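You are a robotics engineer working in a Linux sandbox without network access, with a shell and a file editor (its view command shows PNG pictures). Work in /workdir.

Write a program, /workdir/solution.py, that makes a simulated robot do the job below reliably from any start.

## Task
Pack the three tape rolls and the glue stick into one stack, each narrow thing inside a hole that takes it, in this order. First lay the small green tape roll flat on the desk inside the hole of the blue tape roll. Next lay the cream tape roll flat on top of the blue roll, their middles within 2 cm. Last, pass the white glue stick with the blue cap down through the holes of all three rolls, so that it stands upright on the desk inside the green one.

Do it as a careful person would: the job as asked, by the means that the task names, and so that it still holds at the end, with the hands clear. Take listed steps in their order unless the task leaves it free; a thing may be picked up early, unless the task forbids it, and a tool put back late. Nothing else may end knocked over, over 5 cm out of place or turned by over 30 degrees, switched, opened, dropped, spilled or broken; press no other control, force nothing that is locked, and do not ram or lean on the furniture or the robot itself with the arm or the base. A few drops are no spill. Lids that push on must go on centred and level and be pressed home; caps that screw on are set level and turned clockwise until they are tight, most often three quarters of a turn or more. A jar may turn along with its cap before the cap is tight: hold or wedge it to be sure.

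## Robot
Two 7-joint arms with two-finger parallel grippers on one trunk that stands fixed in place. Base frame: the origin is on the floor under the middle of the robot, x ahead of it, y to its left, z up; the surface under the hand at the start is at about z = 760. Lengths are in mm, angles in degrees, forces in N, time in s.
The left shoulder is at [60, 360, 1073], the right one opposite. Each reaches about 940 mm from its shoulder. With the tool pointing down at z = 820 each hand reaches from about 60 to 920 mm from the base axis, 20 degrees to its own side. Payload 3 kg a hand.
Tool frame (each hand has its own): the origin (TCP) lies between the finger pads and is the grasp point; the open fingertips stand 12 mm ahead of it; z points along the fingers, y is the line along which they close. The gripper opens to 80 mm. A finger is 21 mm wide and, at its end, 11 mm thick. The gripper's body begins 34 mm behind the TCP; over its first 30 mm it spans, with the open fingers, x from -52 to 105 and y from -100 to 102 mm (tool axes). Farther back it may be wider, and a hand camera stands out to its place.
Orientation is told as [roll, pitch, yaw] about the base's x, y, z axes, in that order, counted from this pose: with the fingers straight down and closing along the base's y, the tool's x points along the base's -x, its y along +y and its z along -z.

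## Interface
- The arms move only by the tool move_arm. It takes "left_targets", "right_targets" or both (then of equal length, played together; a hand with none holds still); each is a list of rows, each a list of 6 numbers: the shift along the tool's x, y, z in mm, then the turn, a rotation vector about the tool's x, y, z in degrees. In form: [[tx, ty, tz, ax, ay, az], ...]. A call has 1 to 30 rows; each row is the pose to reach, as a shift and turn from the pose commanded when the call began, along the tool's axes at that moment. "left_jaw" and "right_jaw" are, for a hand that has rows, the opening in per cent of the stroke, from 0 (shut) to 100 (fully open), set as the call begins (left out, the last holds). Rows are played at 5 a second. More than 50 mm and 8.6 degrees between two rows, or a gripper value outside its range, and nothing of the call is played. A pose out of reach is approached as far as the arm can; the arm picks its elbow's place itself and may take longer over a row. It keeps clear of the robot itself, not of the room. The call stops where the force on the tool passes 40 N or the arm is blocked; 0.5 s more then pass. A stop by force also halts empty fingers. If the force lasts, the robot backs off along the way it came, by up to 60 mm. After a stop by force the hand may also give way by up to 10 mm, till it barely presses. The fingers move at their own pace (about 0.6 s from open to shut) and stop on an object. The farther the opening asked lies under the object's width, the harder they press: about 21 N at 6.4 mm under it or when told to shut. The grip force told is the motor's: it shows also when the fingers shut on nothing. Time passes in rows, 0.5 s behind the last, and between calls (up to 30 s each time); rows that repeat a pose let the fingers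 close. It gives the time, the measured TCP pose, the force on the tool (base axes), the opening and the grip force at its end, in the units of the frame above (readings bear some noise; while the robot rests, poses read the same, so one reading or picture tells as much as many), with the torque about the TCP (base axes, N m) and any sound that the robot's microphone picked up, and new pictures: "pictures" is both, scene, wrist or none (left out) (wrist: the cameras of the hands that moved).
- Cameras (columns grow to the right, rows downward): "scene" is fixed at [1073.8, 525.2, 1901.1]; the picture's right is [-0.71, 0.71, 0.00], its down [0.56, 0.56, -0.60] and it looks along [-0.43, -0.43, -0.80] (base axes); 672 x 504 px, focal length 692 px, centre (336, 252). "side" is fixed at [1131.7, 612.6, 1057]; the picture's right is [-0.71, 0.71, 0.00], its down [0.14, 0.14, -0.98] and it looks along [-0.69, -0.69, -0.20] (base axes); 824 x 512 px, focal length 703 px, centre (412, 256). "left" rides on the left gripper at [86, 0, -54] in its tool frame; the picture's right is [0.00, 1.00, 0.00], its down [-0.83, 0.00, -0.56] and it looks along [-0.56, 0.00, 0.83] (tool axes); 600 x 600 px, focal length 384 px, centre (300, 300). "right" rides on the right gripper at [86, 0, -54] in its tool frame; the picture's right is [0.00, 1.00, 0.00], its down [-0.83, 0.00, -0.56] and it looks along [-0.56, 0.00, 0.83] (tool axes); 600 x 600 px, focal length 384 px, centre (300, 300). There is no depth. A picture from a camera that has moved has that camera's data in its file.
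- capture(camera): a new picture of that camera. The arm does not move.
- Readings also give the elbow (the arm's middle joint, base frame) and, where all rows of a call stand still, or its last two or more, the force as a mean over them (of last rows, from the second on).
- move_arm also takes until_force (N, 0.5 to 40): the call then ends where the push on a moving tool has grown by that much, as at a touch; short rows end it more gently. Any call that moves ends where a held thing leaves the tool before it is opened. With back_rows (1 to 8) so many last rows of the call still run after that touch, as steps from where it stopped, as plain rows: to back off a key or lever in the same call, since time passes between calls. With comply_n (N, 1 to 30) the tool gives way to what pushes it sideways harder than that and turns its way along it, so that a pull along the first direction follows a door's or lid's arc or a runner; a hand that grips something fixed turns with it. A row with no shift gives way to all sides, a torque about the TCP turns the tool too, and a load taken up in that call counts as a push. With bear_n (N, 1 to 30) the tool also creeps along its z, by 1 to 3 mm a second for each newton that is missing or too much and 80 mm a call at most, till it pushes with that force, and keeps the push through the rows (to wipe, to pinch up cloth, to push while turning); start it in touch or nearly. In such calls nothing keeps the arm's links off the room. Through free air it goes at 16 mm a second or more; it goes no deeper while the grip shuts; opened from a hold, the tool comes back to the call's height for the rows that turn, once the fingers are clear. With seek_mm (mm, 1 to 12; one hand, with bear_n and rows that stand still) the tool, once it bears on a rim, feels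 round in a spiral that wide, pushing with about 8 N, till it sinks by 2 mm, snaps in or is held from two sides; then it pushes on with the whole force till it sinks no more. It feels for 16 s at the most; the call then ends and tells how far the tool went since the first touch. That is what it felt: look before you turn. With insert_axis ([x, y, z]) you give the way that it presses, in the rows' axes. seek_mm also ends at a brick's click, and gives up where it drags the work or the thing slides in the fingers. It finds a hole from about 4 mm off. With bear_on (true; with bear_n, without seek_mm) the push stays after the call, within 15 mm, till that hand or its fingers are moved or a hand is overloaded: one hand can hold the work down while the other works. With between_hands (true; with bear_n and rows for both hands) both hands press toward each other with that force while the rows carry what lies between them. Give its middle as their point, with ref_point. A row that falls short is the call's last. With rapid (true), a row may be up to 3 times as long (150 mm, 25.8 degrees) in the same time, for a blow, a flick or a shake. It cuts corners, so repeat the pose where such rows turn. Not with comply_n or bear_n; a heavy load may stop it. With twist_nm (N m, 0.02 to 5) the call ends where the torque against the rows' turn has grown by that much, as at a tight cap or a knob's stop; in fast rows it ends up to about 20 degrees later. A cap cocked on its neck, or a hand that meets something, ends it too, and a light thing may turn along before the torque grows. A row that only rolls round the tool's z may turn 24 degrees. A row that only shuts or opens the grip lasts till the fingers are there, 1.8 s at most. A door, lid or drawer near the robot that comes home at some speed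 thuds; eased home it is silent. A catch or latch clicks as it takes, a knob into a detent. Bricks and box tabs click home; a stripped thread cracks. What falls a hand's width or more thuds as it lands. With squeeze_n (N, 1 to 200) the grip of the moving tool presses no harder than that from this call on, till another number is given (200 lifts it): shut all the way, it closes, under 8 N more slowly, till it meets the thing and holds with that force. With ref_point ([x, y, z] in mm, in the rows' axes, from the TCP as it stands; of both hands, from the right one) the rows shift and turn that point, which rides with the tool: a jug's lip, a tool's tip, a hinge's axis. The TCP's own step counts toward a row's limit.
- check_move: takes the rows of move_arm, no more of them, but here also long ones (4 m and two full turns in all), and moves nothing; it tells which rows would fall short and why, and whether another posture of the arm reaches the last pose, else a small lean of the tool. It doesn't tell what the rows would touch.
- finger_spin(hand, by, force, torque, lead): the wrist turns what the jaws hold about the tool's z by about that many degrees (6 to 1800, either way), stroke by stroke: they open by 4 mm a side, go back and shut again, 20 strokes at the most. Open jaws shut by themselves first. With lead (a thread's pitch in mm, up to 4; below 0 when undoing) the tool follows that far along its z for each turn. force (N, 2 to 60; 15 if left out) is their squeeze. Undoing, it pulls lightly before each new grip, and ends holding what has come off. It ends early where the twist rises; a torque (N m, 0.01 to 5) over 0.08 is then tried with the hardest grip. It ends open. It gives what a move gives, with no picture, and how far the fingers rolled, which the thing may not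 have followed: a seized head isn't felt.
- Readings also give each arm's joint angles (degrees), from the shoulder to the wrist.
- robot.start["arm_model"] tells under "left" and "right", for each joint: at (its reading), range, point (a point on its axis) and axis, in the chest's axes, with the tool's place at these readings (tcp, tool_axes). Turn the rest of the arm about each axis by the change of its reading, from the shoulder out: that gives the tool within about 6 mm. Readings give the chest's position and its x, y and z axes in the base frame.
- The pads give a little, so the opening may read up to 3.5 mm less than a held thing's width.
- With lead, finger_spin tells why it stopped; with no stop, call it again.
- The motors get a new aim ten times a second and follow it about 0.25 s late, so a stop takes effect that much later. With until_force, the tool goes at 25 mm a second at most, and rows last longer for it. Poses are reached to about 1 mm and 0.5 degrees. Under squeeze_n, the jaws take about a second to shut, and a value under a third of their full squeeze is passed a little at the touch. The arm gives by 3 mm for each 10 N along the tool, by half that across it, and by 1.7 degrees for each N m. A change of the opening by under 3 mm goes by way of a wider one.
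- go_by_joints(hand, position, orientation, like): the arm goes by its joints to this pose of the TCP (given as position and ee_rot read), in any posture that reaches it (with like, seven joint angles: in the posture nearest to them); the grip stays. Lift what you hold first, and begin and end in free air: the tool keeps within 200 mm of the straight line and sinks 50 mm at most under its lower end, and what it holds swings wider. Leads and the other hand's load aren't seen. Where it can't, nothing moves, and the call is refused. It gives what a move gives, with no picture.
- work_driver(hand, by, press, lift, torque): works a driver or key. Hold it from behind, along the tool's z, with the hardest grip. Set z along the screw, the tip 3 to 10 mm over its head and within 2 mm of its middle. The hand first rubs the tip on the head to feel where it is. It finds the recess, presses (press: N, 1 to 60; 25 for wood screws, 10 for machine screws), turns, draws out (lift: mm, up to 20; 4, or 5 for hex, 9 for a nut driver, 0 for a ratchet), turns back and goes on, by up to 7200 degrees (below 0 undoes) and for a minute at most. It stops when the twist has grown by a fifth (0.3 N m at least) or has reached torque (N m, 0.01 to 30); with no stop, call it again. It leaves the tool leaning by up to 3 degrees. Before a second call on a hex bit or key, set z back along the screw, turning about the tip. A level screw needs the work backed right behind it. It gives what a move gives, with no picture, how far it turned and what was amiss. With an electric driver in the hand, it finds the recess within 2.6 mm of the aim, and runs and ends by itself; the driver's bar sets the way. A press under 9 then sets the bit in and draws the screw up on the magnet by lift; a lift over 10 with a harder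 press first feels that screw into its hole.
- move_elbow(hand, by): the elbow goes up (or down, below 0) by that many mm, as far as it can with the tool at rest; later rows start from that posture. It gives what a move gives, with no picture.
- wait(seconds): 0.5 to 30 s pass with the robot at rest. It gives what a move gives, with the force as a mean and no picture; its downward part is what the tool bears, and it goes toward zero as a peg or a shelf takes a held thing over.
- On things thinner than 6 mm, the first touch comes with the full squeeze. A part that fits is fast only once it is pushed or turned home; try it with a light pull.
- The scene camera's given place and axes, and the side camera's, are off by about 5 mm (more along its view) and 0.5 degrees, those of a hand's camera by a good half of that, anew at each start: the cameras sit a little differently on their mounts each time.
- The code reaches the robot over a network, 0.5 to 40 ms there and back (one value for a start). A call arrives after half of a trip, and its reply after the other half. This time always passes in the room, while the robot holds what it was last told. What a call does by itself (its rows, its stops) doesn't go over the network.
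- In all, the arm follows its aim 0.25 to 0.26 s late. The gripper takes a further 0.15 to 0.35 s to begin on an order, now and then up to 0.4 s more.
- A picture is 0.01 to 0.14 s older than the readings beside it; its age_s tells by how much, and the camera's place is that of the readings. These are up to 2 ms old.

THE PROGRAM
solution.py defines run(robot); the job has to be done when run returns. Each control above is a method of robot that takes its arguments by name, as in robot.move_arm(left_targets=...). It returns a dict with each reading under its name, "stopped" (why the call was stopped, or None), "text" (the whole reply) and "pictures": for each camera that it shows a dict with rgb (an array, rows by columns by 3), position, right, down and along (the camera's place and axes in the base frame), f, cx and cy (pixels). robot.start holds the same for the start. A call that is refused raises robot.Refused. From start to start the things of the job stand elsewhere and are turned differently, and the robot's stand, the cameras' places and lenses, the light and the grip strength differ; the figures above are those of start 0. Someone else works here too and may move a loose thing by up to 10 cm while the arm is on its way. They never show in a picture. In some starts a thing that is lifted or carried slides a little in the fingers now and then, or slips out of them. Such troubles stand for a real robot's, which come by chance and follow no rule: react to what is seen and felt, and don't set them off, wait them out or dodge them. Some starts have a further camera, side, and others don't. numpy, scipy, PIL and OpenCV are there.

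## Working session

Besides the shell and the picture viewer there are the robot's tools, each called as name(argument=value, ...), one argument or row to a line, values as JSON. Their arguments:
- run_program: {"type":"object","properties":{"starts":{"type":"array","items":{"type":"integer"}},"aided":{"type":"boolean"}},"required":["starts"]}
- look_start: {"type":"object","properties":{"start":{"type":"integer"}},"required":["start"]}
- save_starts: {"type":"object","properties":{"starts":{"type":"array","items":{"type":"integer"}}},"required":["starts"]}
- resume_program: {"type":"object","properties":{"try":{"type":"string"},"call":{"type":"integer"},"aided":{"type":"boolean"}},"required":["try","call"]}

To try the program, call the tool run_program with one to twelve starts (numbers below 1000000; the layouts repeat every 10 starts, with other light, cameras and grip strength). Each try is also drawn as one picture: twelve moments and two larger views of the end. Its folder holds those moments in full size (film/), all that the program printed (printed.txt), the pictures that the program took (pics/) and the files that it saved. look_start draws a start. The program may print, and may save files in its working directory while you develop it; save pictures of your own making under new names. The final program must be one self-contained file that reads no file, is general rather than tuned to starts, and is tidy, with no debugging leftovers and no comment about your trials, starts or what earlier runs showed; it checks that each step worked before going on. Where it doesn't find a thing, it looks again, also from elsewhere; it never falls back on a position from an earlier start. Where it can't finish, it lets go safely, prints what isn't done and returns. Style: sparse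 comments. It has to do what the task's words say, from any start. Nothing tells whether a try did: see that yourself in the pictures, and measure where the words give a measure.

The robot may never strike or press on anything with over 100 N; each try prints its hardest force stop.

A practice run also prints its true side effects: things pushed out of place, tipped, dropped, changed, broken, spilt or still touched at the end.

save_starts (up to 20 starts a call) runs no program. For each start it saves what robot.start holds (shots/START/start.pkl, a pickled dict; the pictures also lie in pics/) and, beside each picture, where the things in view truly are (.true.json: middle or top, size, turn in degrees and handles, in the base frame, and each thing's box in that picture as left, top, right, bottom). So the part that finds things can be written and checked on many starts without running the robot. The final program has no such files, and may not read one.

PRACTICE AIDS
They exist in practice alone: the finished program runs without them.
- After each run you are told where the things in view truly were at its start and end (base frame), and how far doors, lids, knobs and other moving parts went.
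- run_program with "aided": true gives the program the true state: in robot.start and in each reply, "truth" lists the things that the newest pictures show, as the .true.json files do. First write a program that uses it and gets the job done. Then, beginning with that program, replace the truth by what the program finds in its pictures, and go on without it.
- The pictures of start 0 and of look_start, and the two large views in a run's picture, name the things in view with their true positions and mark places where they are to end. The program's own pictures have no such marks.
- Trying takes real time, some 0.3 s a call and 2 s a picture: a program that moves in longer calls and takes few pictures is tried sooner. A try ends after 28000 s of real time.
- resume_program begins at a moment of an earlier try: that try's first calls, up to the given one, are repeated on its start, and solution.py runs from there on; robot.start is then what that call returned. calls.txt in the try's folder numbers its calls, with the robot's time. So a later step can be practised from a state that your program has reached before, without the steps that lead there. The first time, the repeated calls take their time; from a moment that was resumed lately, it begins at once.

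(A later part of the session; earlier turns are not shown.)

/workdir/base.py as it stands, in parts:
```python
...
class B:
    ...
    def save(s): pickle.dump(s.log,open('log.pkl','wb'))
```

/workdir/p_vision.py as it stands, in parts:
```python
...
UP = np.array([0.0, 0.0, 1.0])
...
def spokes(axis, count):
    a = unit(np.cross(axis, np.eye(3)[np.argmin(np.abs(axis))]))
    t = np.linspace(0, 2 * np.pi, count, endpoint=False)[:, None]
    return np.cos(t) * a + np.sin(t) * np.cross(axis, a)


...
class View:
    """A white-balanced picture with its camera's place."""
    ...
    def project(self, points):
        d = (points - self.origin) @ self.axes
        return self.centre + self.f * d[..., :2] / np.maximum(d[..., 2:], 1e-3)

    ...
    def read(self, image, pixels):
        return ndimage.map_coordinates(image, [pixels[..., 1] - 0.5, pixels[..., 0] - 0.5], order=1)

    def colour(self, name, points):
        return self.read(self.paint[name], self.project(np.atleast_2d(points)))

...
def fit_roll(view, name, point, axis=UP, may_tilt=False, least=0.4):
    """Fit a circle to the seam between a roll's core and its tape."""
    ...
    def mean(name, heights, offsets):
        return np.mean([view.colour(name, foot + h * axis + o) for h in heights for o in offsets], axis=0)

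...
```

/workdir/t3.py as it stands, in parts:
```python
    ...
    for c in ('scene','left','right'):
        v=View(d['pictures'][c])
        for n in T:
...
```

View /workdir/runs/007_start0/film.png

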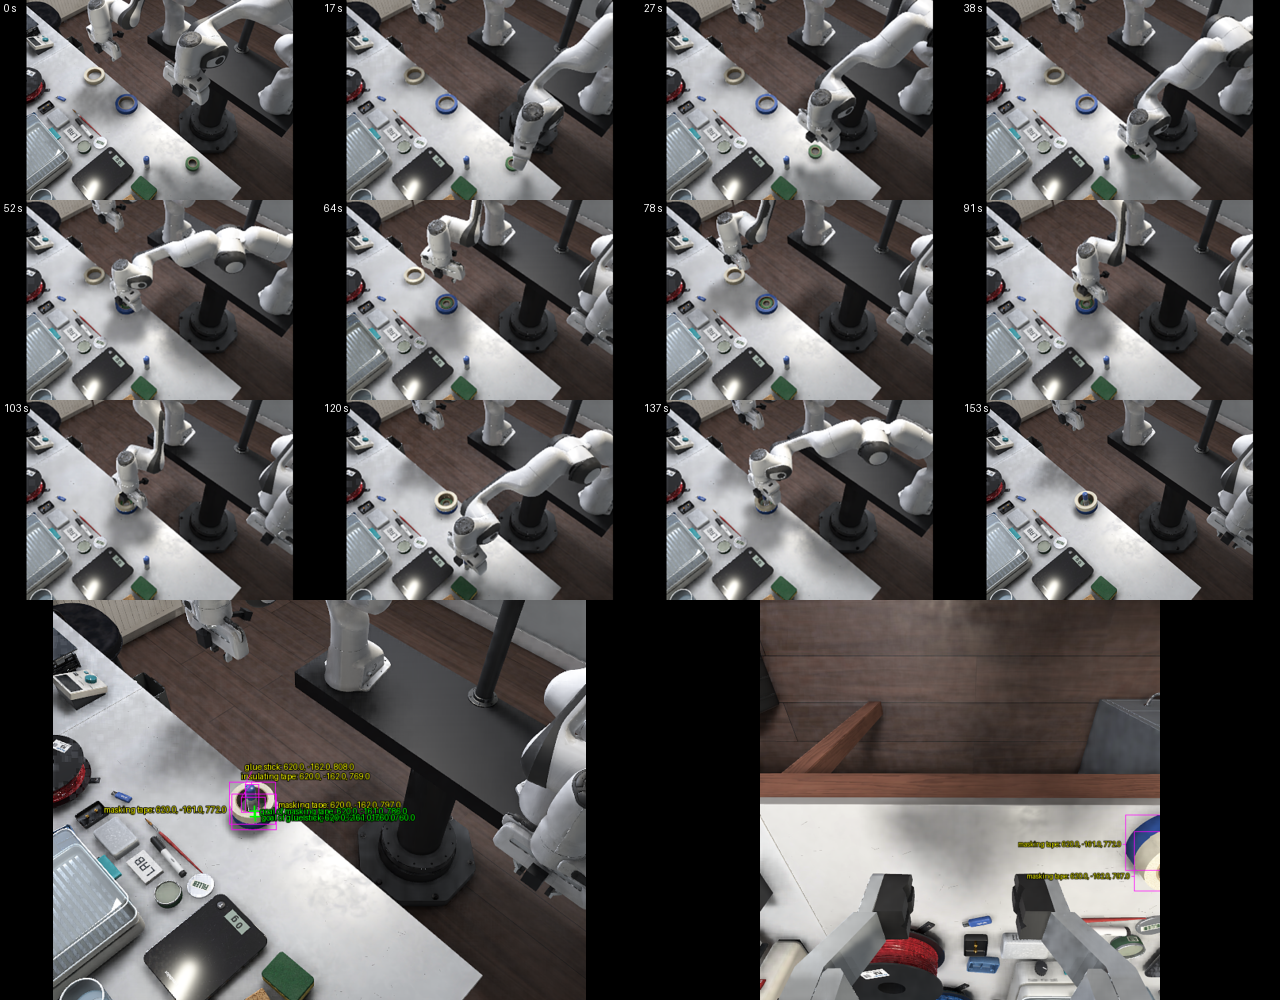

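run_program(
  starts=[1,2,3,4,5],
  aided=true,
)

```text
start 1: the program ran to its end; ended at 161 s after 119 calls; force stops 0; side effects: none; picture: runs/008_start1/film.png
truly, at the start (base frame, mm): insulating tape middle [541.0, 46.0, 769.0], turned 146.0 degrees; desk top top [900.0, -150.0, 760.0], turned -90.0 degrees; masking tape middle [627.0, -390.0, 772.0], turned 104.0 degrees; masking tape middle [597.0, -82.0, 772.0], turned -90.0 degrees; glue stick middle [583.0, 178.0, 808.0], turned 60.0 degrees; bench scale tare button middle [799.0, -5.0, 779.0], slid to -0.0 (shut 0.0, open 2.0); sponge middle [805.0, 220.0, 776.0]; art brush middle [778.0, -220.0, 765.0], turned -88.0 degrees; usb stick middle [785.0, -435.0, 764.0], turned -70.0 degrees; marker pen middle [805.0, -200.0, 769.0], turned -93.0 degrees; filler tin lid middle [798.0, -85.0, 762.0], turned -65.0 degrees; bench scale middle [885.0, 50.0, 769.0], turned -90.0 degrees; printed enclosure middle [865.0, -330.0, 771.0], turned -90.0 degrees; printed plaque middle [862.0, -215.0, 767.0], turned -90.0 degrees; sanding block middle [915.0, 220.0, 776.0], turned -10.0 degrees; brass nozzle middle [857.0, -435.0, 769.0], turned -90.0 degrees
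truly, at the end (base frame, mm): insulating tape middle [598.0, -144.0, 769.0], turned 146.0 degrees; desk top top [900.0, -150.0, 760.0], turned -90.0 degrees; masking tape middle [598.0, -144.0, 797.0], turned 104.0 degrees; masking tape middle [600.0, -144.0, 772.0], turned -87.0 degrees; glue stick middle [598.0, -144.0, 808.0], turned 76.0 degrees; usb stick middle [785.0, -435.0, 764.0], turned -70.0 degrees
truly, parts that move: bench scale tare button slides from 0 (shut) to 2 (open) mm: -0 at the start, -0 to -0 on the way, -0 at the end; dryer start key slides from 0 (shut) to 2 (open) mm: -0 at the start, -0 to -0 on the way, -0 at the end; top cabinet drawer slides from 0 (shut) to 335 (open) mm: 0 at the start, 0 to 0 on the way, 0 at the end; dryer dial turns from 0 (shut) to 120 (open) degrees: 0 at the start, 0 to 0 on the way, 0 at the end
Trying again: the right arm: stopped in row 9 (right hand): the held thing left the tool; the commanded pose is now the measured one.
Done: the rolls are stacked and the glue stick stands inside them.

start 2: the program ran to its end; ended at 151 s after 106 calls; force stops 0; side effects: none; picture: runs/008_start2/film.png
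truly, at the start (base frame, mm): insulating tape middle [621.0, 50.0, 769.0], turned 91.0 degrees; desk top top [900.0, -100.0, 760.0], turned -90.0 degrees; masking tape middle [603.0, -345.0, 772.0], turned 171.0 degrees; masking tape middle [654.0, -85.0, 772.0], turned -90.0 degrees; glue stick middle [701.0, 289.0, 808.0], turned -101.0 degrees; sponge middle [805.0, 270.0, 776.0]; bench scale tare button middle [799.0, 45.0, 779.0], slid to -0.0 (shut 0.0, open 2.0); art brush middle [778.0, -170.0, 765.0], turned -88.0 degrees; usb stick middle [785.0, -385.0, 764.0], turned -70.0 degrees; sanding block middle [915.0, 270.0, 776.0], turned -10.0 degrees; marker pen middle [805.0, -150.0, 769.0], turned -93.0 degrees; bench scale middle [885.0, 100.0, 769.0], turned -90.0 degrees; folded cleaning cloth middle [870.0, 440.0, 770.0], turned -86.0 degrees; printed enclosure middle [865.0, -280.0, 771.0], turned -90.0 degrees; filler tin lid middle [798.0, -35.0, 762.0], turned -65.0 degrees
truly, at the end (base frame, mm): insulating tape middle [653.0, -81.0, 769.0], turned 94.0 degrees; desk top top [900.0, -100.0, 760.0], turned -90.0 degrees; masking tape middle [654.0, -85.0, 797.0], turned 173.0 degrees; masking tape middle [654.0, -85.0, 772.0], turned -90.0 degrees; glue stick middle [652.0, -83.0, 808.0], turned -101.0 degrees; small printer dial middle [615.0, -791.0, 803.0], turned to 0.0 degrees (shut 0.0, open 120.0); usb stick middle [785.0, -385.0, 764.0], turned -70.0 degrees
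truly, parts that move: bench scale tare button slides from 0 (shut) to 2 (open) mm: -0 at the start, -0 to -0 on the way, -0 at the end; small printer dial turns from 0 (shut) to 120 (open) degrees: 0 at the start, 0 to 0 on the way, 0 at the end; dryer start key slides from 0 (shut) to 2 (open) mm: -0 at the start, -0 to -0 on the way, -0 at the end; top cabinet drawer slides from 0 (shut) to 335 (open) mm: 0 at the start, 0 to 0 on the way, 0 at the end; dryer dial turns from 0 (shut) to 120 (open) degrees: 0 at the start, 0 to 0 on the way, 0 at the end
Trying again: the cream roll isn't where it was.
Done: the rolls are stacked and the glue stick stands inside them.

start 3: the program ran to its end; ended at 144 s after 105 calls; force stops 0; side effects: none; picture: runs/008_start3/film.png
truly, at the start (base frame, mm): insulating tape middle [694.0, 62.0, 769.0], turned 11.0 degrees; desk top top [900.0, -200.0, 760.0], turned -90.0 degrees; masking tape middle [578.0, -547.0, 772.0], turned 0.0 degrees; masking tape middle [615.0, -159.0, 772.0], turned -90.0 degrees; glue stick middle [644.0, -53.0, 808.0], turned -23.0 degrees; bench scale tare button middle [799.0, -55.0, 779.0], slid to -0.0 (shut 0.0, open 2.0); sponge middle [805.0, 170.0, 776.0]; filler tin lid middle [798.0, -135.0, 762.0], turned -65.0 degrees; bench scale middle [885.0, 0.0, 769.0], turned -90.0 degrees; filler tin middle [865.0, -165.0, 771.0], turned -90.0 degrees; marker pen middle [805.0, -250.0, 769.0], turned -93.0 degrees; sanding block middle [915.0, 170.0, 776.0], turned -10.0 degrees; art brush middle [778.0, -270.0, 765.0], turned -88.0 degrees
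truly, at the end (base frame, mm): insulating tape middle [615.0, -159.0, 769.0], turned 16.0 degrees; desk top top [900.0, -200.0, 760.0], turned -90.0 degrees; masking tape middle [615.0, -157.0, 797.0], turned -4.0 degrees; masking tape middle [615.0, -159.0, 772.0], turned -90.0 degrees; glue stick middle [615.0, -158.0, 808.0], turned -24.0 degrees; usb stick middle [785.0, -485.0, 764.0], turned -70.0 degrees; art brush middle [778.0, -270.0, 765.0], turned -88.0 degrees
truly, parts that move: bench scale tare button slides from 0 (shut) to 2 (open) mm: -0 at the start, -0 to -0 on the way, -0 at the end; dryer start key slides from 0 (shut) to 2 (open) mm: -0 at the start, -0 to -0 on the way, -0 at the end; dryer dial turns from 0 (shut) to 120 (open) degrees: 0 at the start, 0 to 0 on the way, 0 at the end; small printer dial turns from 0 (shut) to 120 (open) degrees: 0 at the start, 0 to 0 on the way, 0 at the end; small printer spool turntable turns from 0 (shut) to 360 (open) degrees: -0 at the start, -0 to -0 on the way, -0 at the end
Done: the rolls are stacked and the glue stick stands inside them.

start 4: the program ran to its end; ended at 870 s after 617 calls; force stops 0; side effects: glue stick tipped; picture: runs/008_start4/film.png
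truly, at the start (base frame, mm): insulating tape middle [768.0, 1.0, 769.0], turned 2.0 degrees; desk top top [950.0, -200.0, 760.0], turned -90.0 degrees; masking tape middle [700.0, -524.0, 772.0], turned -167.0 degrees; masking tape middle [706.0, -219.0, 772.0], turned -90.0 degrees; glue stick middle [783.0, 158.0, 808.0], turned -4.0 degrees; sponge middle [855.0, 170.0, 776.0]; art brush middle [828.0, -270.0, 765.0], turned -88.0 degrees; usb stick middle [835.0, -485.0, 764.0], turned -70.0 degrees; marker pen middle [855.0, -250.0, 769.0], turned -93.0 degrees; bench scale tare button middle [849.0, -55.0, 779.0], slid to -0.0 (shut 0.0, open 2.0); printed enclosure middle [915.0, -380.0, 771.0], turned -90.0 degrees; sanding block middle [965.0, 170.0, 776.0], turned -10.0 degrees; folded cleaning cloth middle [920.0, 340.0, 770.0], turned -86.0 degrees; brass nozzle middle [907.0, -485.0, 769.0], turned -90.0 degrees; printed plaque middle [912.0, -265.0, 767.0], turned -90.0 degrees; bench scale middle [935.0, 0.0, 769.0], turned -90.0 degrees
truly, at the end (base frame, mm): insulating tape middle [736.0, -301.0, 769.0], turned 5.0 degrees; desk top top [950.0, -200.0, 760.0], turned -90.0 degrees; masking tape middle [735.0, -302.0, 797.0], turned -166.0 degrees; masking tape middle [736.0, -302.0, 772.0], turned -89.0 degrees; glue stick middle [669.0, -1.0, 773.0], turned 160.0 degrees
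truly, parts that move: bench scale tare button slides from 0 (shut) to 2 (open) mm: -0 at the start, -0 to -0 on the way, -0 at the end; dryer start key slides from 0 (shut) to 2 (open) mm: -0 at the start, -0 to -0 on the way, -0 at the end; dryer dial turns from 0 (shut) to 120 (open) degrees: 0 at the start, 0 to 0 on the way, 0 at the end; top cabinet drawer slides from 0 (shut) to 335 (open) mm: 0 at the start, 0 to 0 on the way, 0 at the end; small printer dial turns from 0 (shut) to 120 (open) degrees: 0 at the start, 0 to 0 on the way, 0 at the end; small printer spool turntable turns from 0 (shut) to 360 (open) degrees: -0 at the start, -0 to -0 on the way, -0 at the end
Trying again: the views of the cream roll don't agree.
Trying again: the place for the glue stick kept changing.
Trying again: the right arm: stopped in row 15 (right hand): the held thing left the tool; the commanded pose is now the measured one.
Trying again: the glue stick didn't go down into its place.
Trying again: the right arm: stopped in row 22 (right hand): the held thing left the tool; the commanded pose is now the measured one.
Trying again: the right arm: fell short.
Trying again: the place for the glue stick kept changing.
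Trying again: the place for the glue stick kept changing.
Trying again: the place for the glue stick kept changing.
Trying again: the place for the glue stick kept changing.
Trying again: the place for the glue stick kept changing.
Trying again: the place for the glue stick kept changing.
Trying again: the glue stick isn't in the fingers.
Trying again: no clear grip on the glue stick was found.
Trying again: no clear grip on the glue stick was found.
Trying again: no clear grip on the glue stick was found.
Trying again: no clear grip on the glue stick was found.
Trying again: no clear grip on the glue stick was found.
Trying again: no clear grip on the glue stick was found.
Trying again: no clear grip on the glue stick was found.
Trying again: no clear grip on the glue stick was found.
Trying again: no clear grip on the glue stick was found.
Trying again: no clear grip on the glue stick was found.
Trying again: no clear grip on the glue stick was found.
Trying again: no clear grip on the glue stick was found.
Trying again: no clear grip on the glue stick was found.
Trying again: no clear grip on the glue stick was found.
Trying again: no clear grip on the glue stick was found.
Trying again: no clear grip on the glue stick was found.
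Trying again: no clear grip on the glue stick was found.
Trying again: no clear grip on the glue stick was found.
Trying again: no clear grip on the glue stick was found.
Trying again: no clear grip on the glue stick was found.
Trying again: no clear grip on the glue stick was found.
Not finished, as too many steps failed: the glue stick doesn't stand on the desk inside the green roll.

start 5: the program ran to its end; ended at 153 s after 97 calls; force stops 0; side effects: none; picture: runs/008_start5/film.png
truly, at the start (base frame, mm): insulating tape middle [677.0, 127.0, 769.0], turned 32.0 degrees; desk top top [900.0, -100.0, 760.0], turned -90.0 degrees; masking tape middle [604.0, -402.0, 772.0], turned 170.0 degrees; masking tape middle [658.0, -139.0, 772.0], turned -90.0 degrees; glue stick middle [620.0, 290.0, 808.0], turned -70.0 degrees; sponge middle [805.0, 270.0, 776.0]; bench scale tare button middle [799.0, 45.0, 779.0], slid to -0.0 (shut 0.0, open 2.0); art brush middle [778.0, -170.0, 765.0], turned -88.0 degrees; usb stick middle [785.0, -385.0, 764.0], turned -70.0 degrees; marker pen middle [805.0, -150.0, 769.0], turned -93.0 degrees; bench scale middle [885.0, 100.0, 769.0], turned -90.0 degrees; filler tin lid middle [798.0, -35.0, 762.0], turned -65.0 degrees; sanding block middle [915.0, 270.0, 776.0], turned -10.0 degrees; printed enclosure middle [865.0, -280.0, 771.0], turned -90.0 degrees; brass nozzle middle [857.0, -385.0, 769.0], turned -90.0 degrees
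truly, at the end (base frame, mm): insulating tape middle [657.0, -139.0, 769.0], turned 33.0 degrees; desk top top [900.0, -100.0, 760.0], turned -90.0 degrees; masking tape middle [657.0, -139.0, 797.0], turned 169.0 degrees; masking tape middle [658.0, -139.0, 772.0], turned -90.0 degrees; glue stick middle [657.0, -140.0, 808.0], turned -70.0 degrees; small printer dial middle [615.0, -791.0, 803.0], turned to 0.0 degrees (shut 0.0, open 120.0); usb stick middle [785.0, -385.0, 764.0], turned -70.0 degrees
truly, parts that move: bench scale tare button slides from 0 (shut) to 2 (open) mm: -0 at the start, -0 to -0 on the way, -0 at the end; small printer dial turns from 0 (shut) to 120 (open) degrees: 0 at the start, 0 to 0 on the way, 0 at the end; dryer start key slides from 0 (shut) to 2 (open) mm: -0 at the start, -0 to -0 on the way, -0 at the end; dryer dial turns from 0 (shut) to 120 (open) degrees: 0 at the start, 0 to 0 on the way, 0 at the end; small printer spool turntable turns from 0 (shut) to 360 (open) degrees: -0 at the start, -0 to -0 on the way, -0 at the end
Done: the rolls are stacked and the glue stick stands inside them.
```

```bash
cd /workdir && cat > lg.py <<'E'
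import sys,re
# compact log: lg.py dir [from to] ; -m shows moves
a=[x for x in sys.argv[1:] if x[0]!='-']; moves='-m' in sys.argv
lo,hi=(int(a[1]),int(a[2])) if len(a)>2 else (0,10**9)
n=0
for l in open(a[0]+'/log.txt'):
    l=l.rstrip(); m=re.match(r'  #(\d+)',l)
    if m: n=int(m[1])
    if not lo<=n<=hi: continue
    if m and not moves and 'stopped' not in l and 'short' not in l: continue
    if m and "'pictures'" in l and '-p' not in sys.argv: continue
    l=l.replace('np.int64','').replace('np.float64','').replace('.0,',',').replace('.0]',']').replace(', ',' ').replace('the force on the tool changed by as muc','touch').replace("{'until_force': 4}",'uf').replace(' tilt 0.0 brg 0','').replace(' tilt 0 z',' z')
    l=re.sub(r' +',' ',l); l=re.sub(r' \((left|right) hand\)','',l)
    print(('' if m else f'{n}:')+l[:210])
E
python3 lg.py runs/008_start4 0 260
```

```text
4: survey blue [705 -215.3 785] q 1.00 TRUE [700 -524 772] z [760 785] ; [706 -219 772] z [760 785]
4: survey green [764.5 3.3 779] q 1.00 TRUE [768 1 769] z [760 779]
4: survey cream [697.5 -520.1 785] q 0.95 TRUE [700 -524 772] z [760 785] ; [706 -219 772] z [760 785]
4: survey stick [778.9 157.7 760] q 0.69 TRUE [783 158 808] z [760 857]
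4:BRING green
6:CALIBRATE right
14: mount True [ 84.57 -2.51 -52.99] [[703.1 -215.9 786] [702 -219.7 786.2] [706.9 -215.2 786] [703.1 -215.9 785.6]]
14:BRING green
15:PICK right green Grip(yaw=(0) pitch=0 side=0)
17: sight green [767.9 1.2 779] q 1.00 TRUE [768 1 769] z [760 779]
19: sight green [767.2 1.1 779] q 0.80 TRUE [768 1 769] z [760 779]
23: hold green [ 0.1 -0. -1.6] [ 0.005 0. -1. ] [766.8 1.3 778.3] tilt 0.0 brg -180 q 0.67 TRUE [767 1 770] z [760 779]
24:PLACE right None
26: hold green [-0.1 0. -1.4] [ 0.005 0. -1. ] [702.5 -216.2 859.7] tilt 0.2 brg 117 q 0.60 TRUE [703 -216 851] z [841 861]
26: sight blue [705.5 -219.1 785] q 0.68 TRUE [700 -524 772] z [760 785] ; [706 -219 772] z [760 785]
29: hold green [-0.1 0.1 -1.4] [ 0.005 0. -1. ] [705.6 -219.3 817.4] tilt 0.1 brg 135 q 0.65 TRUE [706 -219 809] z [799 818]
29: lower -> False
31: hold green [-0. 0. -1.5] [ 0.005 0. -1. ] [705.8 -219.3 859] tilt 0.1 brg 135 q 0.62 TRUE [706 -219 850] z [841 860]
31: sight blue [735 -301.1 785] q 0.89 TRUE [700 -524 772] z [760 785] ; [736 -302 772] z [760 785]
33: hold green [-0.1 0. -1.4] [ 0.005 0. -1. ] [734.5 -301.3 858.3] tilt 0.0 brg 161 q 0.62 TRUE [734 -301 850] z [840 859]
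33: sight blue [735.3 -301.5 785] q 0.69 TRUE [700 -524 772] z [760 785] ; [736 -302 772] z [760 785]
36: hold green [-0.1 0.1 -1.4] [ 0.005 0. -1. ] [735.4 -301.2 818.2] tilt 0.0 brg 163 q 0.62 TRUE [736 -302 810] z [800 819]
36: lower -> True
 #37 t 53.6 right rows 17 [735.6 -301.4 776.7] [0 0.3 0.1] gap 7.9 uf stopped in row 15: the force on the tool changed by as mu
37:LET_GO right
43: sight blue [735.6 -301.6 785] q 1.00 TRUE [700 -524 772] z [760 785] ; [736 -302 772] z [760 785]
43: sight green [735.6 -301.4 779] q 1.00 TRUE [736 -301 769] z [760 779]
43: place -> True
43:BRING cream
44:PICK right cream Grip(yaw=(0) pitch=0 side=-1)
46: sight cream [700.2 -524.2 785] q 1.00 TRUE [700 -524 772] z [760 785] ; [736 -302 772] z [760 785]
48: sight cream [699 -524.6 785] q 0.66 TRUE [700 -524 772] z [760 785] ; [736 -302 772] z [760 785]
54: hold cream [ 0.1 46.1 -7.5] [ 0.003 -0.003 -1. ] [699.3 -525.2 784.1] tilt 0.0 brg 17 q 0.52 TRUE [699 -525 773] z [760 785] ; [736 -302 772] z [760 785]
55:PLACE right None
57: hold cream [-0.1 46.1 -7.4] [ 0.004 -0.003 -1. ] [736.3 -301.7 899.7] tilt 0.1 brg -109 q 0.52 TRUE [736 -302 888] z [875 901] ; [736 -302 772] z [760 785]
57: sight blue [735.8 -301.9 785] q 0.53 TRUE [736 -302 888] z [875 901] ; [736 -302 772] z [760 785]
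60: hold cream [-0.1 46.1 -7.3] [ 0.004 -0.002 -1. ] [735.5 -301.9 824.2] tilt 0.1 brg -167 q 0.52 TRUE [735 -302 813] z [800 825] ; [736 -302 772] z [760 785]
60: lower -> True
 #61 t 83.4 right rows 9 [736.9 -348.1 801.9] [-0.1 0.2 0.2] gap 15.9 uf stopped in row 8: touch
61:LET_GO right
65: sight blue None TRUE [735 -302 797] z [785 810] ; [736 -302 772] z [760 785]
65: sight cream [735.3 -301.9 810] q 1.00 TRUE [735 -302 797] z [785 810] ; [736 -302 772] z [760 785]
65: place -> True
65:BRING stick
65:FREE_SPOT left stick
69:CALIBRATE left
81:!! calibrate the views of the cream roll don't agree
81:!! bring the views of the cream roll don't agree
81:SEARCH cream left
84: found cream [735.3 -301.6 810] q 1.00 TRUE [735 -302 797] z [785 810] ; [736 -302 772] z [760 785]
84:BRING stick
84:FREE_SPOT left stick
88:CALIBRATE left
100: mount True [ 88.04 -1.2 -59.98] [[737.3 -304.1 803.4] [737.3 -303.7 803.2] [737.9 -302.8 803.3] [736.5 -304.3 803.4]]
100:BRING stick
100:FREE_SPOT left stick
103:PICK left stick Grip(yaw=(0) pitch=0 side=0)
105: sight stick [782.7 158.1 760] q 0.92 TRUE [783 158 808] z [760 857]
107: sight stick [782.5 158.1 760] q 0.92 TRUE [783 158 808] z [760 857]
112: hold stick [-0.5 0.7 76. ] [ 0.009 -0.005 -1. ] [782.7 159 760.2] tilt 0.4 brg -172 q 0.89 TRUE [783 158 809] z [760 857]
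113:PLACE left [651. 68. 760.]
115: hold stick [-0.3 0.8 76. ] [ 0.007 -0.006 -1. ] [651.9 68 819.8] tilt 0.2 brg 17 q 0.91 TRUE [653 68 868] tilt 1 z [819 917]
118: hold stick [-0.4 0.6 76. ] [ 0.006 -0.004 -1. ] [651.5 67.7 773.9] tilt 0.3 brg 30 q 0.93 TRUE [653 67 822] tilt 1 z [773 871]
118: lower -> True
 #120 t 170.3 left rows 8 [651.2 67.6 836.1] [-0.2 -0.1 0] gap 23.9 uf stopped in row 7: touchh
120:LET_GO left
124: sight green None TRUE [736 -301 769] z [760 779]
124: sight stick [652.1 68.1 760] q 0.90 TRUE [652 68 808] z [760 857]
124: place -> True
124:BRING stick
126:PICK right stick Grip(yaw=(0) pitch=0 side=0)
128: sight stick [652.3 68 760] q 0.71 TRUE [652 68 808] z [760 857]
130: sight stick [652 67.7 760] q 0.72 TRUE [652 68 808] z [760 857]
134: hold stick [ 0.6 0.6 75. ] [ 0.001 -0.006 -1. ] [652.7 67.7 759.2] tilt 0.4 brg -124 q 0.89 TRUE [652 67 809] z [760 857]
135:PLACE right None
137: hold stick [ 1.2 0.1 95.1] [-0.017 0.001 -1. ] [734.9 -301.5 818.8] tilt 1.1 brg 17 q 0.92 TRUE [735 -301 869] tilt 1 z [820 917]
137: sight green [735.6 -301.5 779] q 0.78 TRUE [736 -301 769] z [760 779]
140: hold stick [ 1.2 0.2 94.8] [-0.014 -0.001 -1. ] [735.8 -301.7 794.2] tilt 0.5 brg -172 q 0.94 TRUE [735 -302 844] tilt 1 z [795 893]
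140: lower -> False
142: hold stick [ 1.1 0.1 95.2] [-0.015 0.001 -1. ] [736.5 -302.1 838.3] tilt 0.4 brg 173 q 0.99 TRUE [736 -302 889] tilt 1 z [840 937]
142: sight green [735.5 -301.5 779] q 1.00 TRUE [736 -301 769] z [760 779]
145: hold stick [ 1.2 0.2 94.8] [-0.013 -0.001 -1. ] [736.4 -302.3 794.6] tilt 0.6 brg -173 q 0.93 TRUE [735 -302 844] tilt 1 z [796 893]
145: lower -> False
147: hold stick [ 1.1 0. 95.1] [-0.015 0.002 -1. ] [735.7 -302.1 838.7] tilt 0.5 brg 165 q 0.97 TRUE [735 -302 889] tilt 1 z [840 937]
147: sight green [735.7 -301.5 779] q 0.96 TRUE [736 -301 769] z [760 779]
150: hold stick [ 1.2 0.1 94.8] [-0.013 -0. -1. ] [735.6 -302.1 794.1] tilt 0.5 brg -178 q 0.96 TRUE [735 -302 844] tilt 1 z [795 892]
150: lower -> False
152: hold stick [ 1.1 0.1 95.2] [-0.015 0.001 -1. ] [736 -301 838.3] tilt 0.3 brg -123 q 0.99 TRUE [735 -302 888] tilt 1 z [840 937]
152: sight green [735.7 -301.2 779] q 0.94 TRUE [736 -301 769] z [760 779]
155: hold stick [ 1.2 0.1 94.7] [-0.013 -0.001 -1. ] [735.3 -302.1 794.7] tilt 0.4 brg -127 q 0.94 TRUE [735 -302 844] tilt 1 z [795 893]
155: lower -> False
157: hold stick [ 1.1 -0. 95.2] [-0.015 0.003 -1. ] [735.6 -301.5 838.7] tilt 0.2 brg -128 q 0.96 TRUE [735 -302 889] tilt 1 z [840 937]
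157: sight green [735.5 -301.5 779] q 0.96 TRUE [736 -301 769] z [760 779]
160: hold stick [ 1.2 0.1 94.8] [-0.013 0.001 -1. ] [735 -301.6 794.5] tilt 0.4 brg -130 q 0.96 TRUE [735 -302 844] tilt 1 z [795 893]
160: lower -> False
160:!! place the place for the glue stick kept changing
160:!! bring the place for the glue stick kept changing
161: hold stick [ 1.2 0.1 94.8] [-0.014 0. -1. ] [734.9 -301.6 794.5] tilt 0.4 brg -127 q 0.96 TRUE [735 -302 844] tilt 1 z [795 893]
161:PUT_DOWN right
163: hold stick [ 1.1 0. 95.2] [-0.016 0.002 -1. ] [735.1 -301.7 833.9] tilt 0.2 brg -118 q 0.98 TRUE [735 -302 884] tilt 1 z [835 933]
163:FREE_SPOT right stick
 #164 t 233.3 right rows 15 [634.9 -44.5 1009] [-0.2 -0.4 26.9] gap 0.0 stopped in row 15: the held thing left the tool; the comm
164:!! free_spot the right arm: stopped in row 15: the held thing left the tool; the commanded pose is now the measured one
164:!! put_down the right arm: stopped in row 15: the held thing left the tool; the commanded pose is now the measured one
165:SEARCH stick right
167: found stick [653.4 -90.9 772.4] tilt 90.0 brg 117 q 0.74 TRUE [630 -48 773] tilt 90 z [759 786]
167:BRING stick
167:FREE_SPOT right stick
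170:PICK right stick Grip(yaw=(116.68659692393719) pitch=-48 side=0)
172: sight stick [650.1 -93.3 772.4] tilt 90.0 brg 114 q 0.83 TRUE [630 -48 773] tilt 90 z [759 786]
174: sight stick [650.8 -92.7 772.4] tilt 90.0 brg 114 q 0.84 TRUE [630 -48 773] tilt 90 z [759 786]
178: hold stick [48.6 0.6 57.2] [-0.726 -0.006 -0.687] [650.3 -93.1 769.9] tilt 88.3 brg 114 q 0.81 TRUE [630 -48 772] tilt 90 z [759 786]
179:PLACE right [642. 77. 760.]
181: hold stick [48.6 0.6 57.2] [-0.726 -0.006 -0.687] [643.9 74 820.2] tilt 0.3 brg -173 q 0.81 TRUE [636 92 849] tilt 19 z [798 899]
 #183 t 262.4 right rows 10 [646.6 67.1 855.8] [-0.9 -46.5 116.1] gap 23.1 uf stopped in row 10: the force on the tool changed by as mu
184: hold stick [48.6 0.6 57.2] [-0.726 -0.006 -0.687] [643.3 74.4 781.2] tilt 0.2 brg -151 q 0.81 TRUE [635 93 810] tilt 19 z [759 860]
184: lower -> True
 #186 t 264.9 right rows 11 [646.4 69.5 855.7] [-0.9 -46.5 116] gap 23.1 uf stopped in row 2: touch
 #187 t 266.0 right rows 16 [646.3 68.8 855.8] [-0.9 -46.6 116] gap 23.1 uf stopped in row 3: touch
188: hold stick [48.6 0.6 57.2] [-0.726 -0.006 -0.687] [642.9 76.1 781.2] tilt 0.2 brg -151 q 0.81 TRUE [635 94 810] tilt 19 z [759 860]
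189: place -> False
189:PLACE right [642. 77. 760.]
191: hold stick [48.6 0.6 57.2] [-0.726 -0.006 -0.687] [643.6 73.8 820.2] tilt 0.3 brg -173 q 0.81 TRUE [635 92 849] tilt 19 z [798 899]
 #193 t 273.2 right rows 10 [646.9 66.4 856] [-0.9 -46.6 116.1] gap 23.1 uf stopped in row 10: the force on the tool changed by as mu
194: hold stick [48.6 0.6 57.2] [-0.726 -0.006 -0.687] [643.5 73.7 781.4] tilt 0.2 brg -151 q 0.81 TRUE [636 92 810] tilt 19 z [759 860]
194: lower -> True
 #196 t 275.8 right rows 11 [646.1 70.1 856] [-0.9 -46.6 115.6] gap 23.1 uf stopped in row 2: touch
 #197 t 276.9 right rows 16 [646.3 69.9 856] [-0.9 -46.6 115.6] gap 23.1 uf stopped in row 3: touch
198: hold stick [48.6 0.6 57.2] [-0.726 -0.006 -0.687] [643 77.4 781.4] tilt 0.2 brg -151 q 0.81 TRUE [635 96 810] tilt 19 z [759 860]
199: place -> False
199:PLACE right [642. 77. 760.]
201: hold stick [48.6 0.6 57.2] [-0.726 -0.006 -0.687] [643.4 74 821.2] tilt 0.2 brg -151 q 0.81 TRUE [635 92 850] tilt 19 z [799 900]
 #203 t 284.4 right rows 10 [647.2 67.3 855.7] [-0.9 -46.6 115.6] gap 23.1 uf stopped in row 10: the force on the tool changed by as mu
204: hold stick [48.6 0.6 57.2] [-0.726 -0.006 -0.687] [643.9 74.7 781.1] tilt 0.2 brg -151 q 0.81 TRUE [636 93 810] tilt 19 z [759 860]
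204: lower -> True
 #206 t 287.0 right rows 11 [645.4 69.4 856] [-0.9 -46.6 115.6] gap 23.1 uf stopped in row 2: touch
 #207 t 288.0 right rows 16 [645.4 69.3 856] [-0.9 -46.6 115.5] gap 23.1 uf stopped in row 2: touch
208: hold stick [48.6 0.6 57.2] [-0.726 -0.006 -0.687] [642.2 76.8 781.4] tilt 0.2 brg -151 q 0.81 TRUE [634 95 810] tilt 19 z [759 860]
209: place -> False
209:!! bring the glue stick didn't go down into its place
210: hold stick [48.6 0.6 57.2] [-0.726 -0.006 -0.687] [641.9 76.9 811.6] tilt 0.2 brg -151 q 0.81 TRUE [634 95 840] tilt 19 z [790 891]
210:PUT_DOWN right
212: hold stick [48.6 0.6 57.2] [-0.726 -0.006 -0.687] [641.4 76.6 851.3] tilt 0.2 brg -151 q 0.81 TRUE [634 95 880] tilt 19 z [829 930]
212:FREE_SPOT right stick
 #213 t 297.6 right rows 22 [624.4 -4.9 1012.7] [4.1 -1.3 37.5] gap 0.0 stopped in row 22: the held thing left the tool; the comm
213:!! free_spot the right arm: stopped in row 22: the held thing left the tool; the commanded pose is now the measured one
213:!! put_down the right arm: stopped in row 22: the held thing left the tool; the commanded pose is now the measured one
214:SEARCH stick right
216: found stick [616.6 24.9 772.4] tilt 90.0 brg 40 q 0.66 TRUE [654 57 773] tilt 90 z [759 786]
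216:BRING stick
216:FREE_SPOT left stick
217:!! free_spot the right arm: fell short
217:!! bring the right arm: fell short
217:BRING stick
217:FREE_SPOT left stick
220:PICK left stick Grip(yaw=(40.45782312612884) pitch=-48 side=0)
222: sight stick [618.1 24.3 772.4] tilt 90.0 brg 41 q 0.84 TRUE [654 57 773] tilt 90 z [759 786]
224: sight stick [616.7 25.1 772.4] tilt 90.0 brg 40 q 0.81 TRUE [654 57 773] tilt 90 z [759 786]
229: hold stick [51.6 -0.5 53.9] [-0.738 0.01 -0.674] [616.4 24.8 772.5] tilt 89.5 brg 41 q 0.83 TRUE [654 57 772] tilt 90 z [759 786]
230:PLACE left [636. -46. 760.]
232: hold stick [52.7 -0.3 52.3] [-0.754 0.009 -0.657] [634.2 -48.7 821.2] tilt 1.5 brg 37 q 0.74 TRUE [637 -47 871] tilt 1 z [822 919]
235: hold stick [52.5 -0.2 52.5] [-0.752 0.007 -0.66 ] [636.4 -47 775] tilt 0.1 brg -89 q 0.68 TRUE [638 -46 824] tilt 1 z [776 873]
235: lower -> True
 #237 t 336.9 left rows 9 [632.4 -50.7 833.1] [0.7 -48.8 40.2] gap 23.5 uf stopped in row 8: touchh
237:LET_GO left
241: sight green None TRUE [736 -301 769] z [760 779]
241: sight stick [635.8 -44.8 760] q 0.92 TRUE [637 -44 808] z [760 857]
241: place -> True
241:BRING stick
243:PICK right stick Grip(yaw=(0) pitch=0 side=0)
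245: sight stick [636.9 -44.1 760] q 0.71 TRUE [637 -44 808] z [760 857]
247: sight stick [636.6 -44.3 760] q 0.72 TRUE [637 -44 808] z [760 857]
251: hold stick [-1.2 -0.2 75.1] [ 0.006 0.004 -1. ] [636.9 -44 759.3] tilt 0.3 brg 138 q 0.82 TRUE [637 -44 809] z [760 857]
252:PLACE right None
254: hold stick [-1.3 -0.1 75.4] [ 0.002 0.003 -1. ] [736.1 -301.4 836.6] tilt 0.3 brg 92 q 0.80 TRUE [736 -301 886] z [838 935]
254: sight green [735.8 -301.6 779] q 1.00 TRUE [736 -301 769] z [760 779]
257: hold stick [-1.7 0. 77.1] [ 0.005 0.001 -1. ] [735.7 -301.6 789.5] tilt 0.2 brg 170 q 1.00 TRUE [736 -302 839] z [791 888]
257: lower -> False
259: hold stick [-1.6 0. 77.1] [ 0.005 0.001 -1. ] [735.9 -301.5 836.2] tilt 0.2 brg 167 q 0.88 TRUE [735 -302 886] z [837 934]
259: sight green [735.8 -301.3 779] q 1.00 TRUE [736 -301 769] z [760 779]
```

View /workdir/runs/008_start4/film.png

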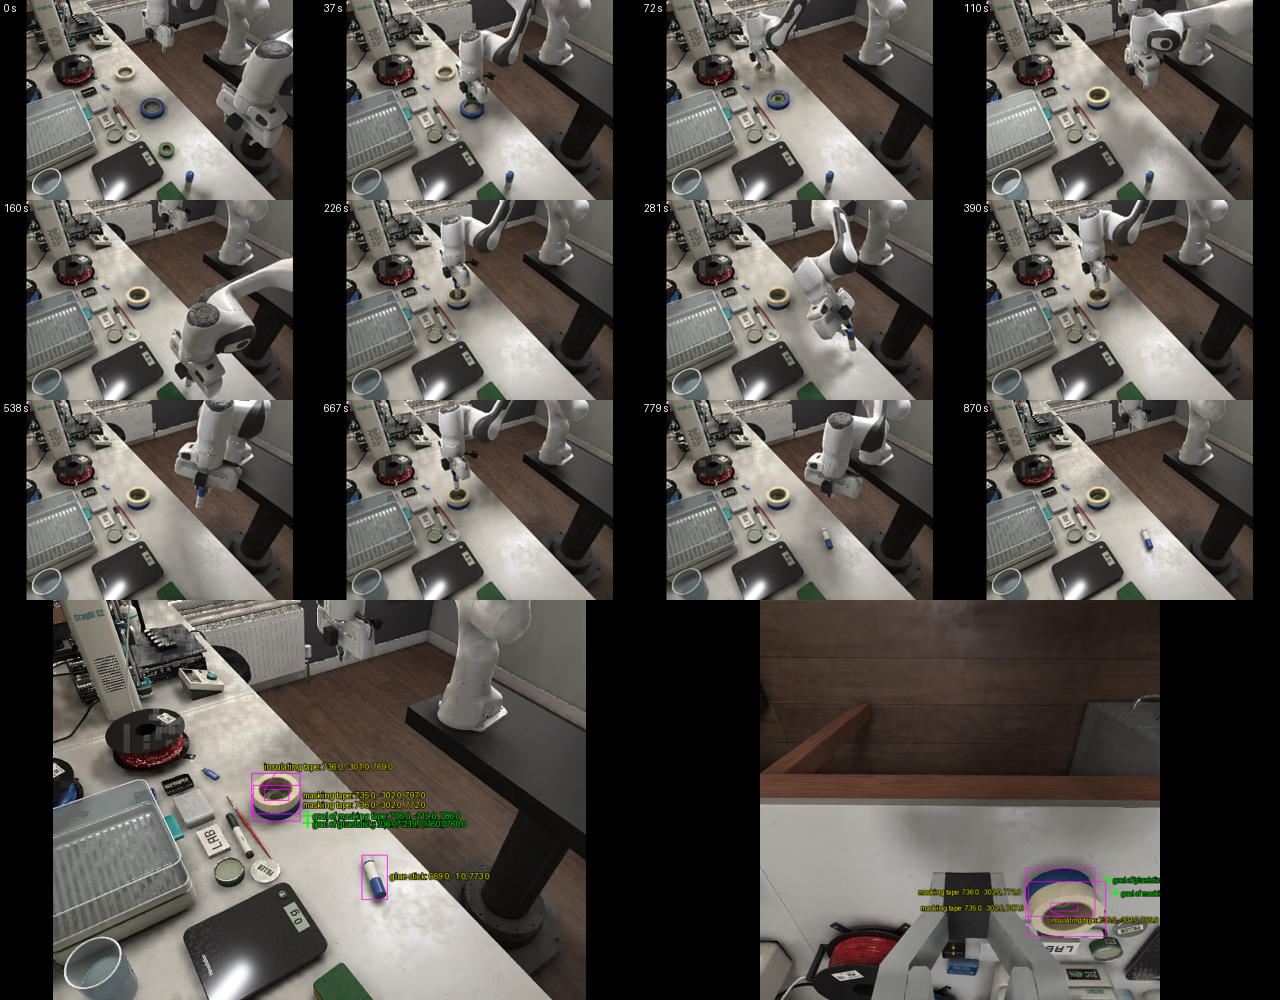

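```bash
cd /workdir && ls runs/008_start4/pics | head -8; ls runs/008_start4/pics | wc -l; cat > ld.py <<'E'
import pickle,glob,os,numpy as np,cv2
from PIL import Image
from p_vision import *
_c={}
def shots(run):
    if run not in _c:
        S=pickle.load(open(f'runs/{run}/shots.pkl','rb'))
        files={side:sorted(f for f in glob.glob(f'runs/{run}/pics/*_{side}.png')) for side in('left','right')}
        import json
        meta={f:json.load(open(f[:-4]+'.json')) for s in files for f in files[s]}
        for s in S:
            c=[f for f in files[s['side']] if np.allclose(meta[f]['position'],s['pic']['position'],atol=0.06) and int(os.path.basename(f)[:3])>0]
            s['file']=min(c,key=lambda f:abs(int(os.path.basename(f).split('_')[0])-s['n'])) if c else None
        _c[run]={s['n']:s for s in S}
    return _c[run]
def view(run,n):
    s=shots(run)[n]; p=dict(s['pic'],rgb=np.array(Image.open(s['file']).convert('RGB')))
    v=View(p,s['origin'],s['axes']); v.rgb=p['rgb']; v.shot=s; return v
def montage(ims,cols,out='pics/a.png',scale=1):
    h,w=ims[0].shape[:2]
    while len(ims)%cols: ims=ims+[np.zeros_like(ims[0])]
    M=np.vstack([np.hstack(ims[i:i+cols]) for i in range(0,len(ims),cols)])
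    Image.fromarray(cv2.resize(M,None,fx=scale,fy=scale,interpolation=cv2.INTER_AREA)).save(out)
E
python3 - <<'E'
from ld import *
r='008_start4'
S=shots(r); print([(n,os.path.basename(s['file'] or '-')) for n,s in S.items()][:50])
montage([view(r,n).rgb for n in (140,100,181,137,142,65)],3,scale=0.75)
E
```

```text
000_left.json
000_left.png
000_right.json
000_right.png
000_scene.json
000_scene.png
000_side.json
000_side.png
488
[(3, '003_left.png'), (4, '004_right.png'), (8, '009_right.png'), (10, '012_right.png'), (12, '014_right.png'), (14, '017_right.png'), (17, '021_right.png'), (19, '023_right.png'), (23, '028_right.png'), (26, '032_right.png'), (29, '035_right.png'), (31, '038_right.png'), (33, '040_right.png'), (36, '044_right.png'), (40, '049_right.png'), (43, '052_right.png'), (46, '056_right.png'), (48, '058_right.png'), (54, '065_right.png'), (57, '069_right.png'), (60, '073_right.png'), (65, '079_right.png'), (68, '083_left.png'), (71, '087_left.png'), (73, '089_left.png'), (75, '092_left.png'), (77, '094_left.png'), (79, '096_left.png'), (81, '099_left.png'), (84, '103_right.png'), (87, '107_left.png'), (90, '110_left.png'), (92, '112_left.png'), (94, '115_left.png'), (96, '117_left.png'), (98, '119_left.png'), (100, '122_left.png'), (102, '124_left.png'), (105, '127_left.png'), (107, '129_left.png'), (112, '135_left.png'), (115, '139_left.png'), (118, '142_left.png'), (124, '149_left.png'), (128, '154_right.png'), (130, '156_right.png'), (134, '160_right.png'), (137, '164_right.png'), (140, '167_right.png'), (142, '170_right.png')]
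```

View /workdir/pics/a.png

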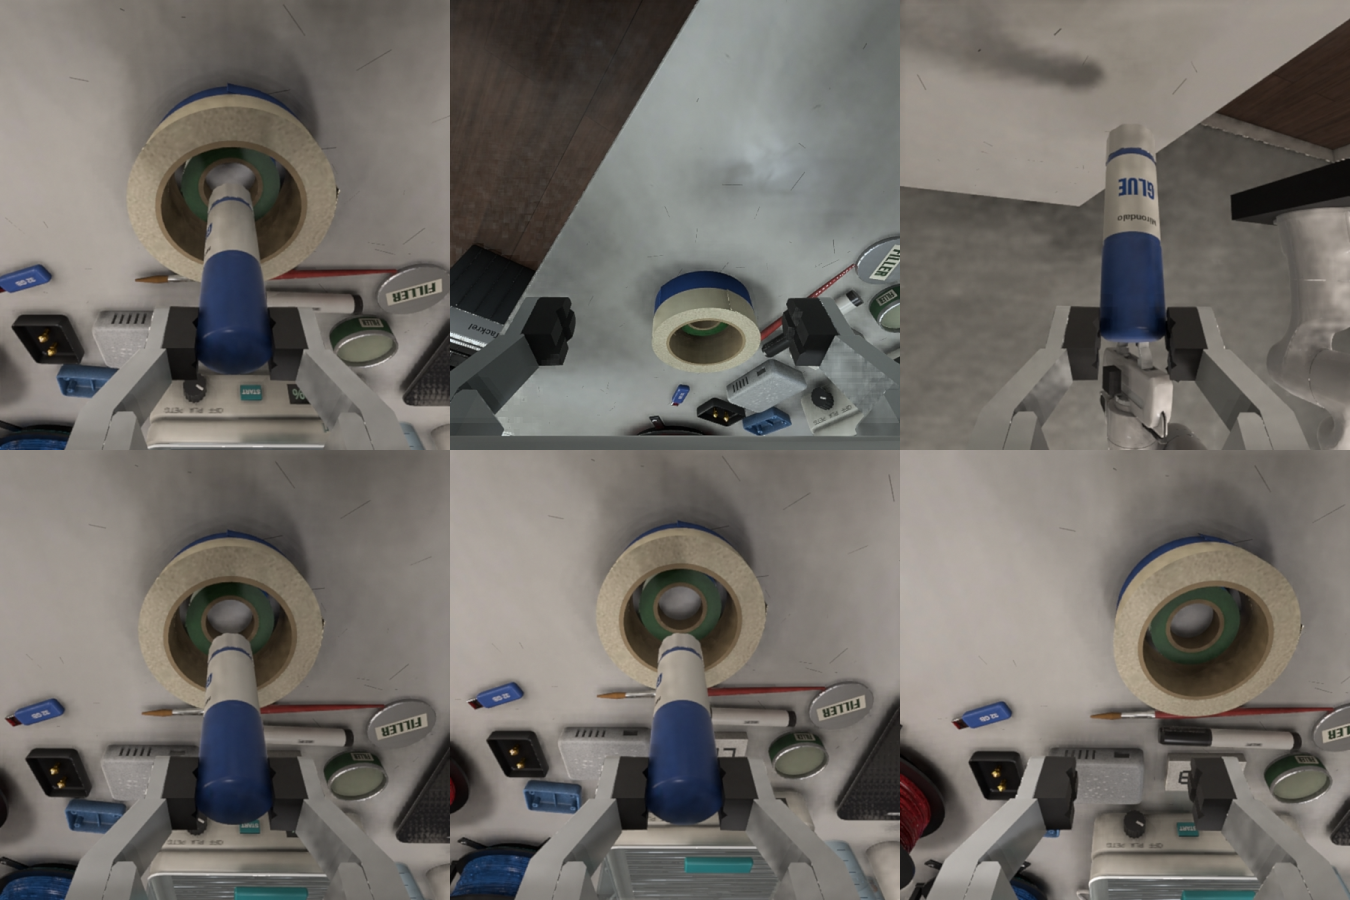

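```bash
cd /workdir && python3 - <<'E'
from ld import *
r='008_start4'
ims=[]
for n in (140,137,65,100):
    v=view(r,n); P=np.array([735.3,-301.9,810]); out=spokes(UP,96)
    print(n,fit_roll(v,'cream',P,least=0.3),'tape',v.colour('cream',P+out*46).mean(),'card',v.colour('card',P+out*39.5).mean())
    y=-v.edge['cream']/4
    print(' yellow',[round(float(np.median(v.read(y,v.project(P+out*rr)))),2) for rr in range(35,60,2)])
    print(' light',[round(float(np.median(v.read(v.light,v.project(P+out*rr)))),2) for rr in range(35,60,2)])
    ims+= [np.dstack([v.paint['cream'],v.paint['card'],v.paint['blue']])*255]
montage([i.astype(np.uint8) for i in ims],4,scale=0.55)
E
```

```text
140 Pose(point=array([ 735.91298038, -301.58544776,  808.70416571]), axis=array([0., 0., 1.]), quality=np.float64(0.8541666666666666)) tape 0.8641541 card 0.67155415
 yellow [0.25, 0.27, 0.24, 0.14, 0.11, 0.11, 0.11, 0.11, 0.11, 0.11, 0.1, 0.01, -0.0]
 light [0.34, 0.39, 0.59, 0.7, 0.82, 0.83, 0.84, 0.83, 0.82, 0.84, 0.83, 0.76, 0.75]
137 Pose(point=array([ 735.85347997, -301.64910252,  808.51169127]), axis=array([0., 0., 1.]), quality=np.float64(0.8541666666666666)) tape 0.88620186 card 0.678962
 yellow [0.27, 0.28, 0.24, 0.15, 0.11, 0.11, 0.11, 0.11, 0.11, 0.11, 0.1, 0.02, -0.0]
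 light [0.38, 0.42, 0.62, 0.77, 0.85, 0.85, 0.85, 0.84, 0.83, 0.84, 0.84, 0.75, 0.73]
65 Pose(point=array([ 736.03273287, -301.50505419,  808.57772839]), axis=array([0., 0., 1.]), quality=np.float64(1.0)) tape 1.0 card 0.8237634
 yellow [0.28, 0.29, 0.24, 0.15, 0.12, 0.12, 0.12, 0.12, 0.12, 0.12, 0.11, 0.03, 0.01]
 light [0.38, 0.4, 0.62, 0.78, 0.86, 0.86, 0.86, 0.85, 0.84, 0.84, 0.83, 0.75, 0.74]
100 Pose(point=array([ 736.47521039, -304.25781845,  803.49495142]), axis=array([0., 0., 1.]), quality=np.float64(0.9791666666666666)) tape 0.9942116 card 0.32451016
 yellow [0.24, 0.22, 0.17, 0.13, 0.12, 0.12, 0.12, 0.12, 0.12, 0.1, 0.04, 0.02, 0.02]
 light [0.61, 0.82, 0.95, 1.03, 1.05, 1.06, 1.07, 1.08, 1.06, 1.04, 1.03, 1.0, 0.98]
```

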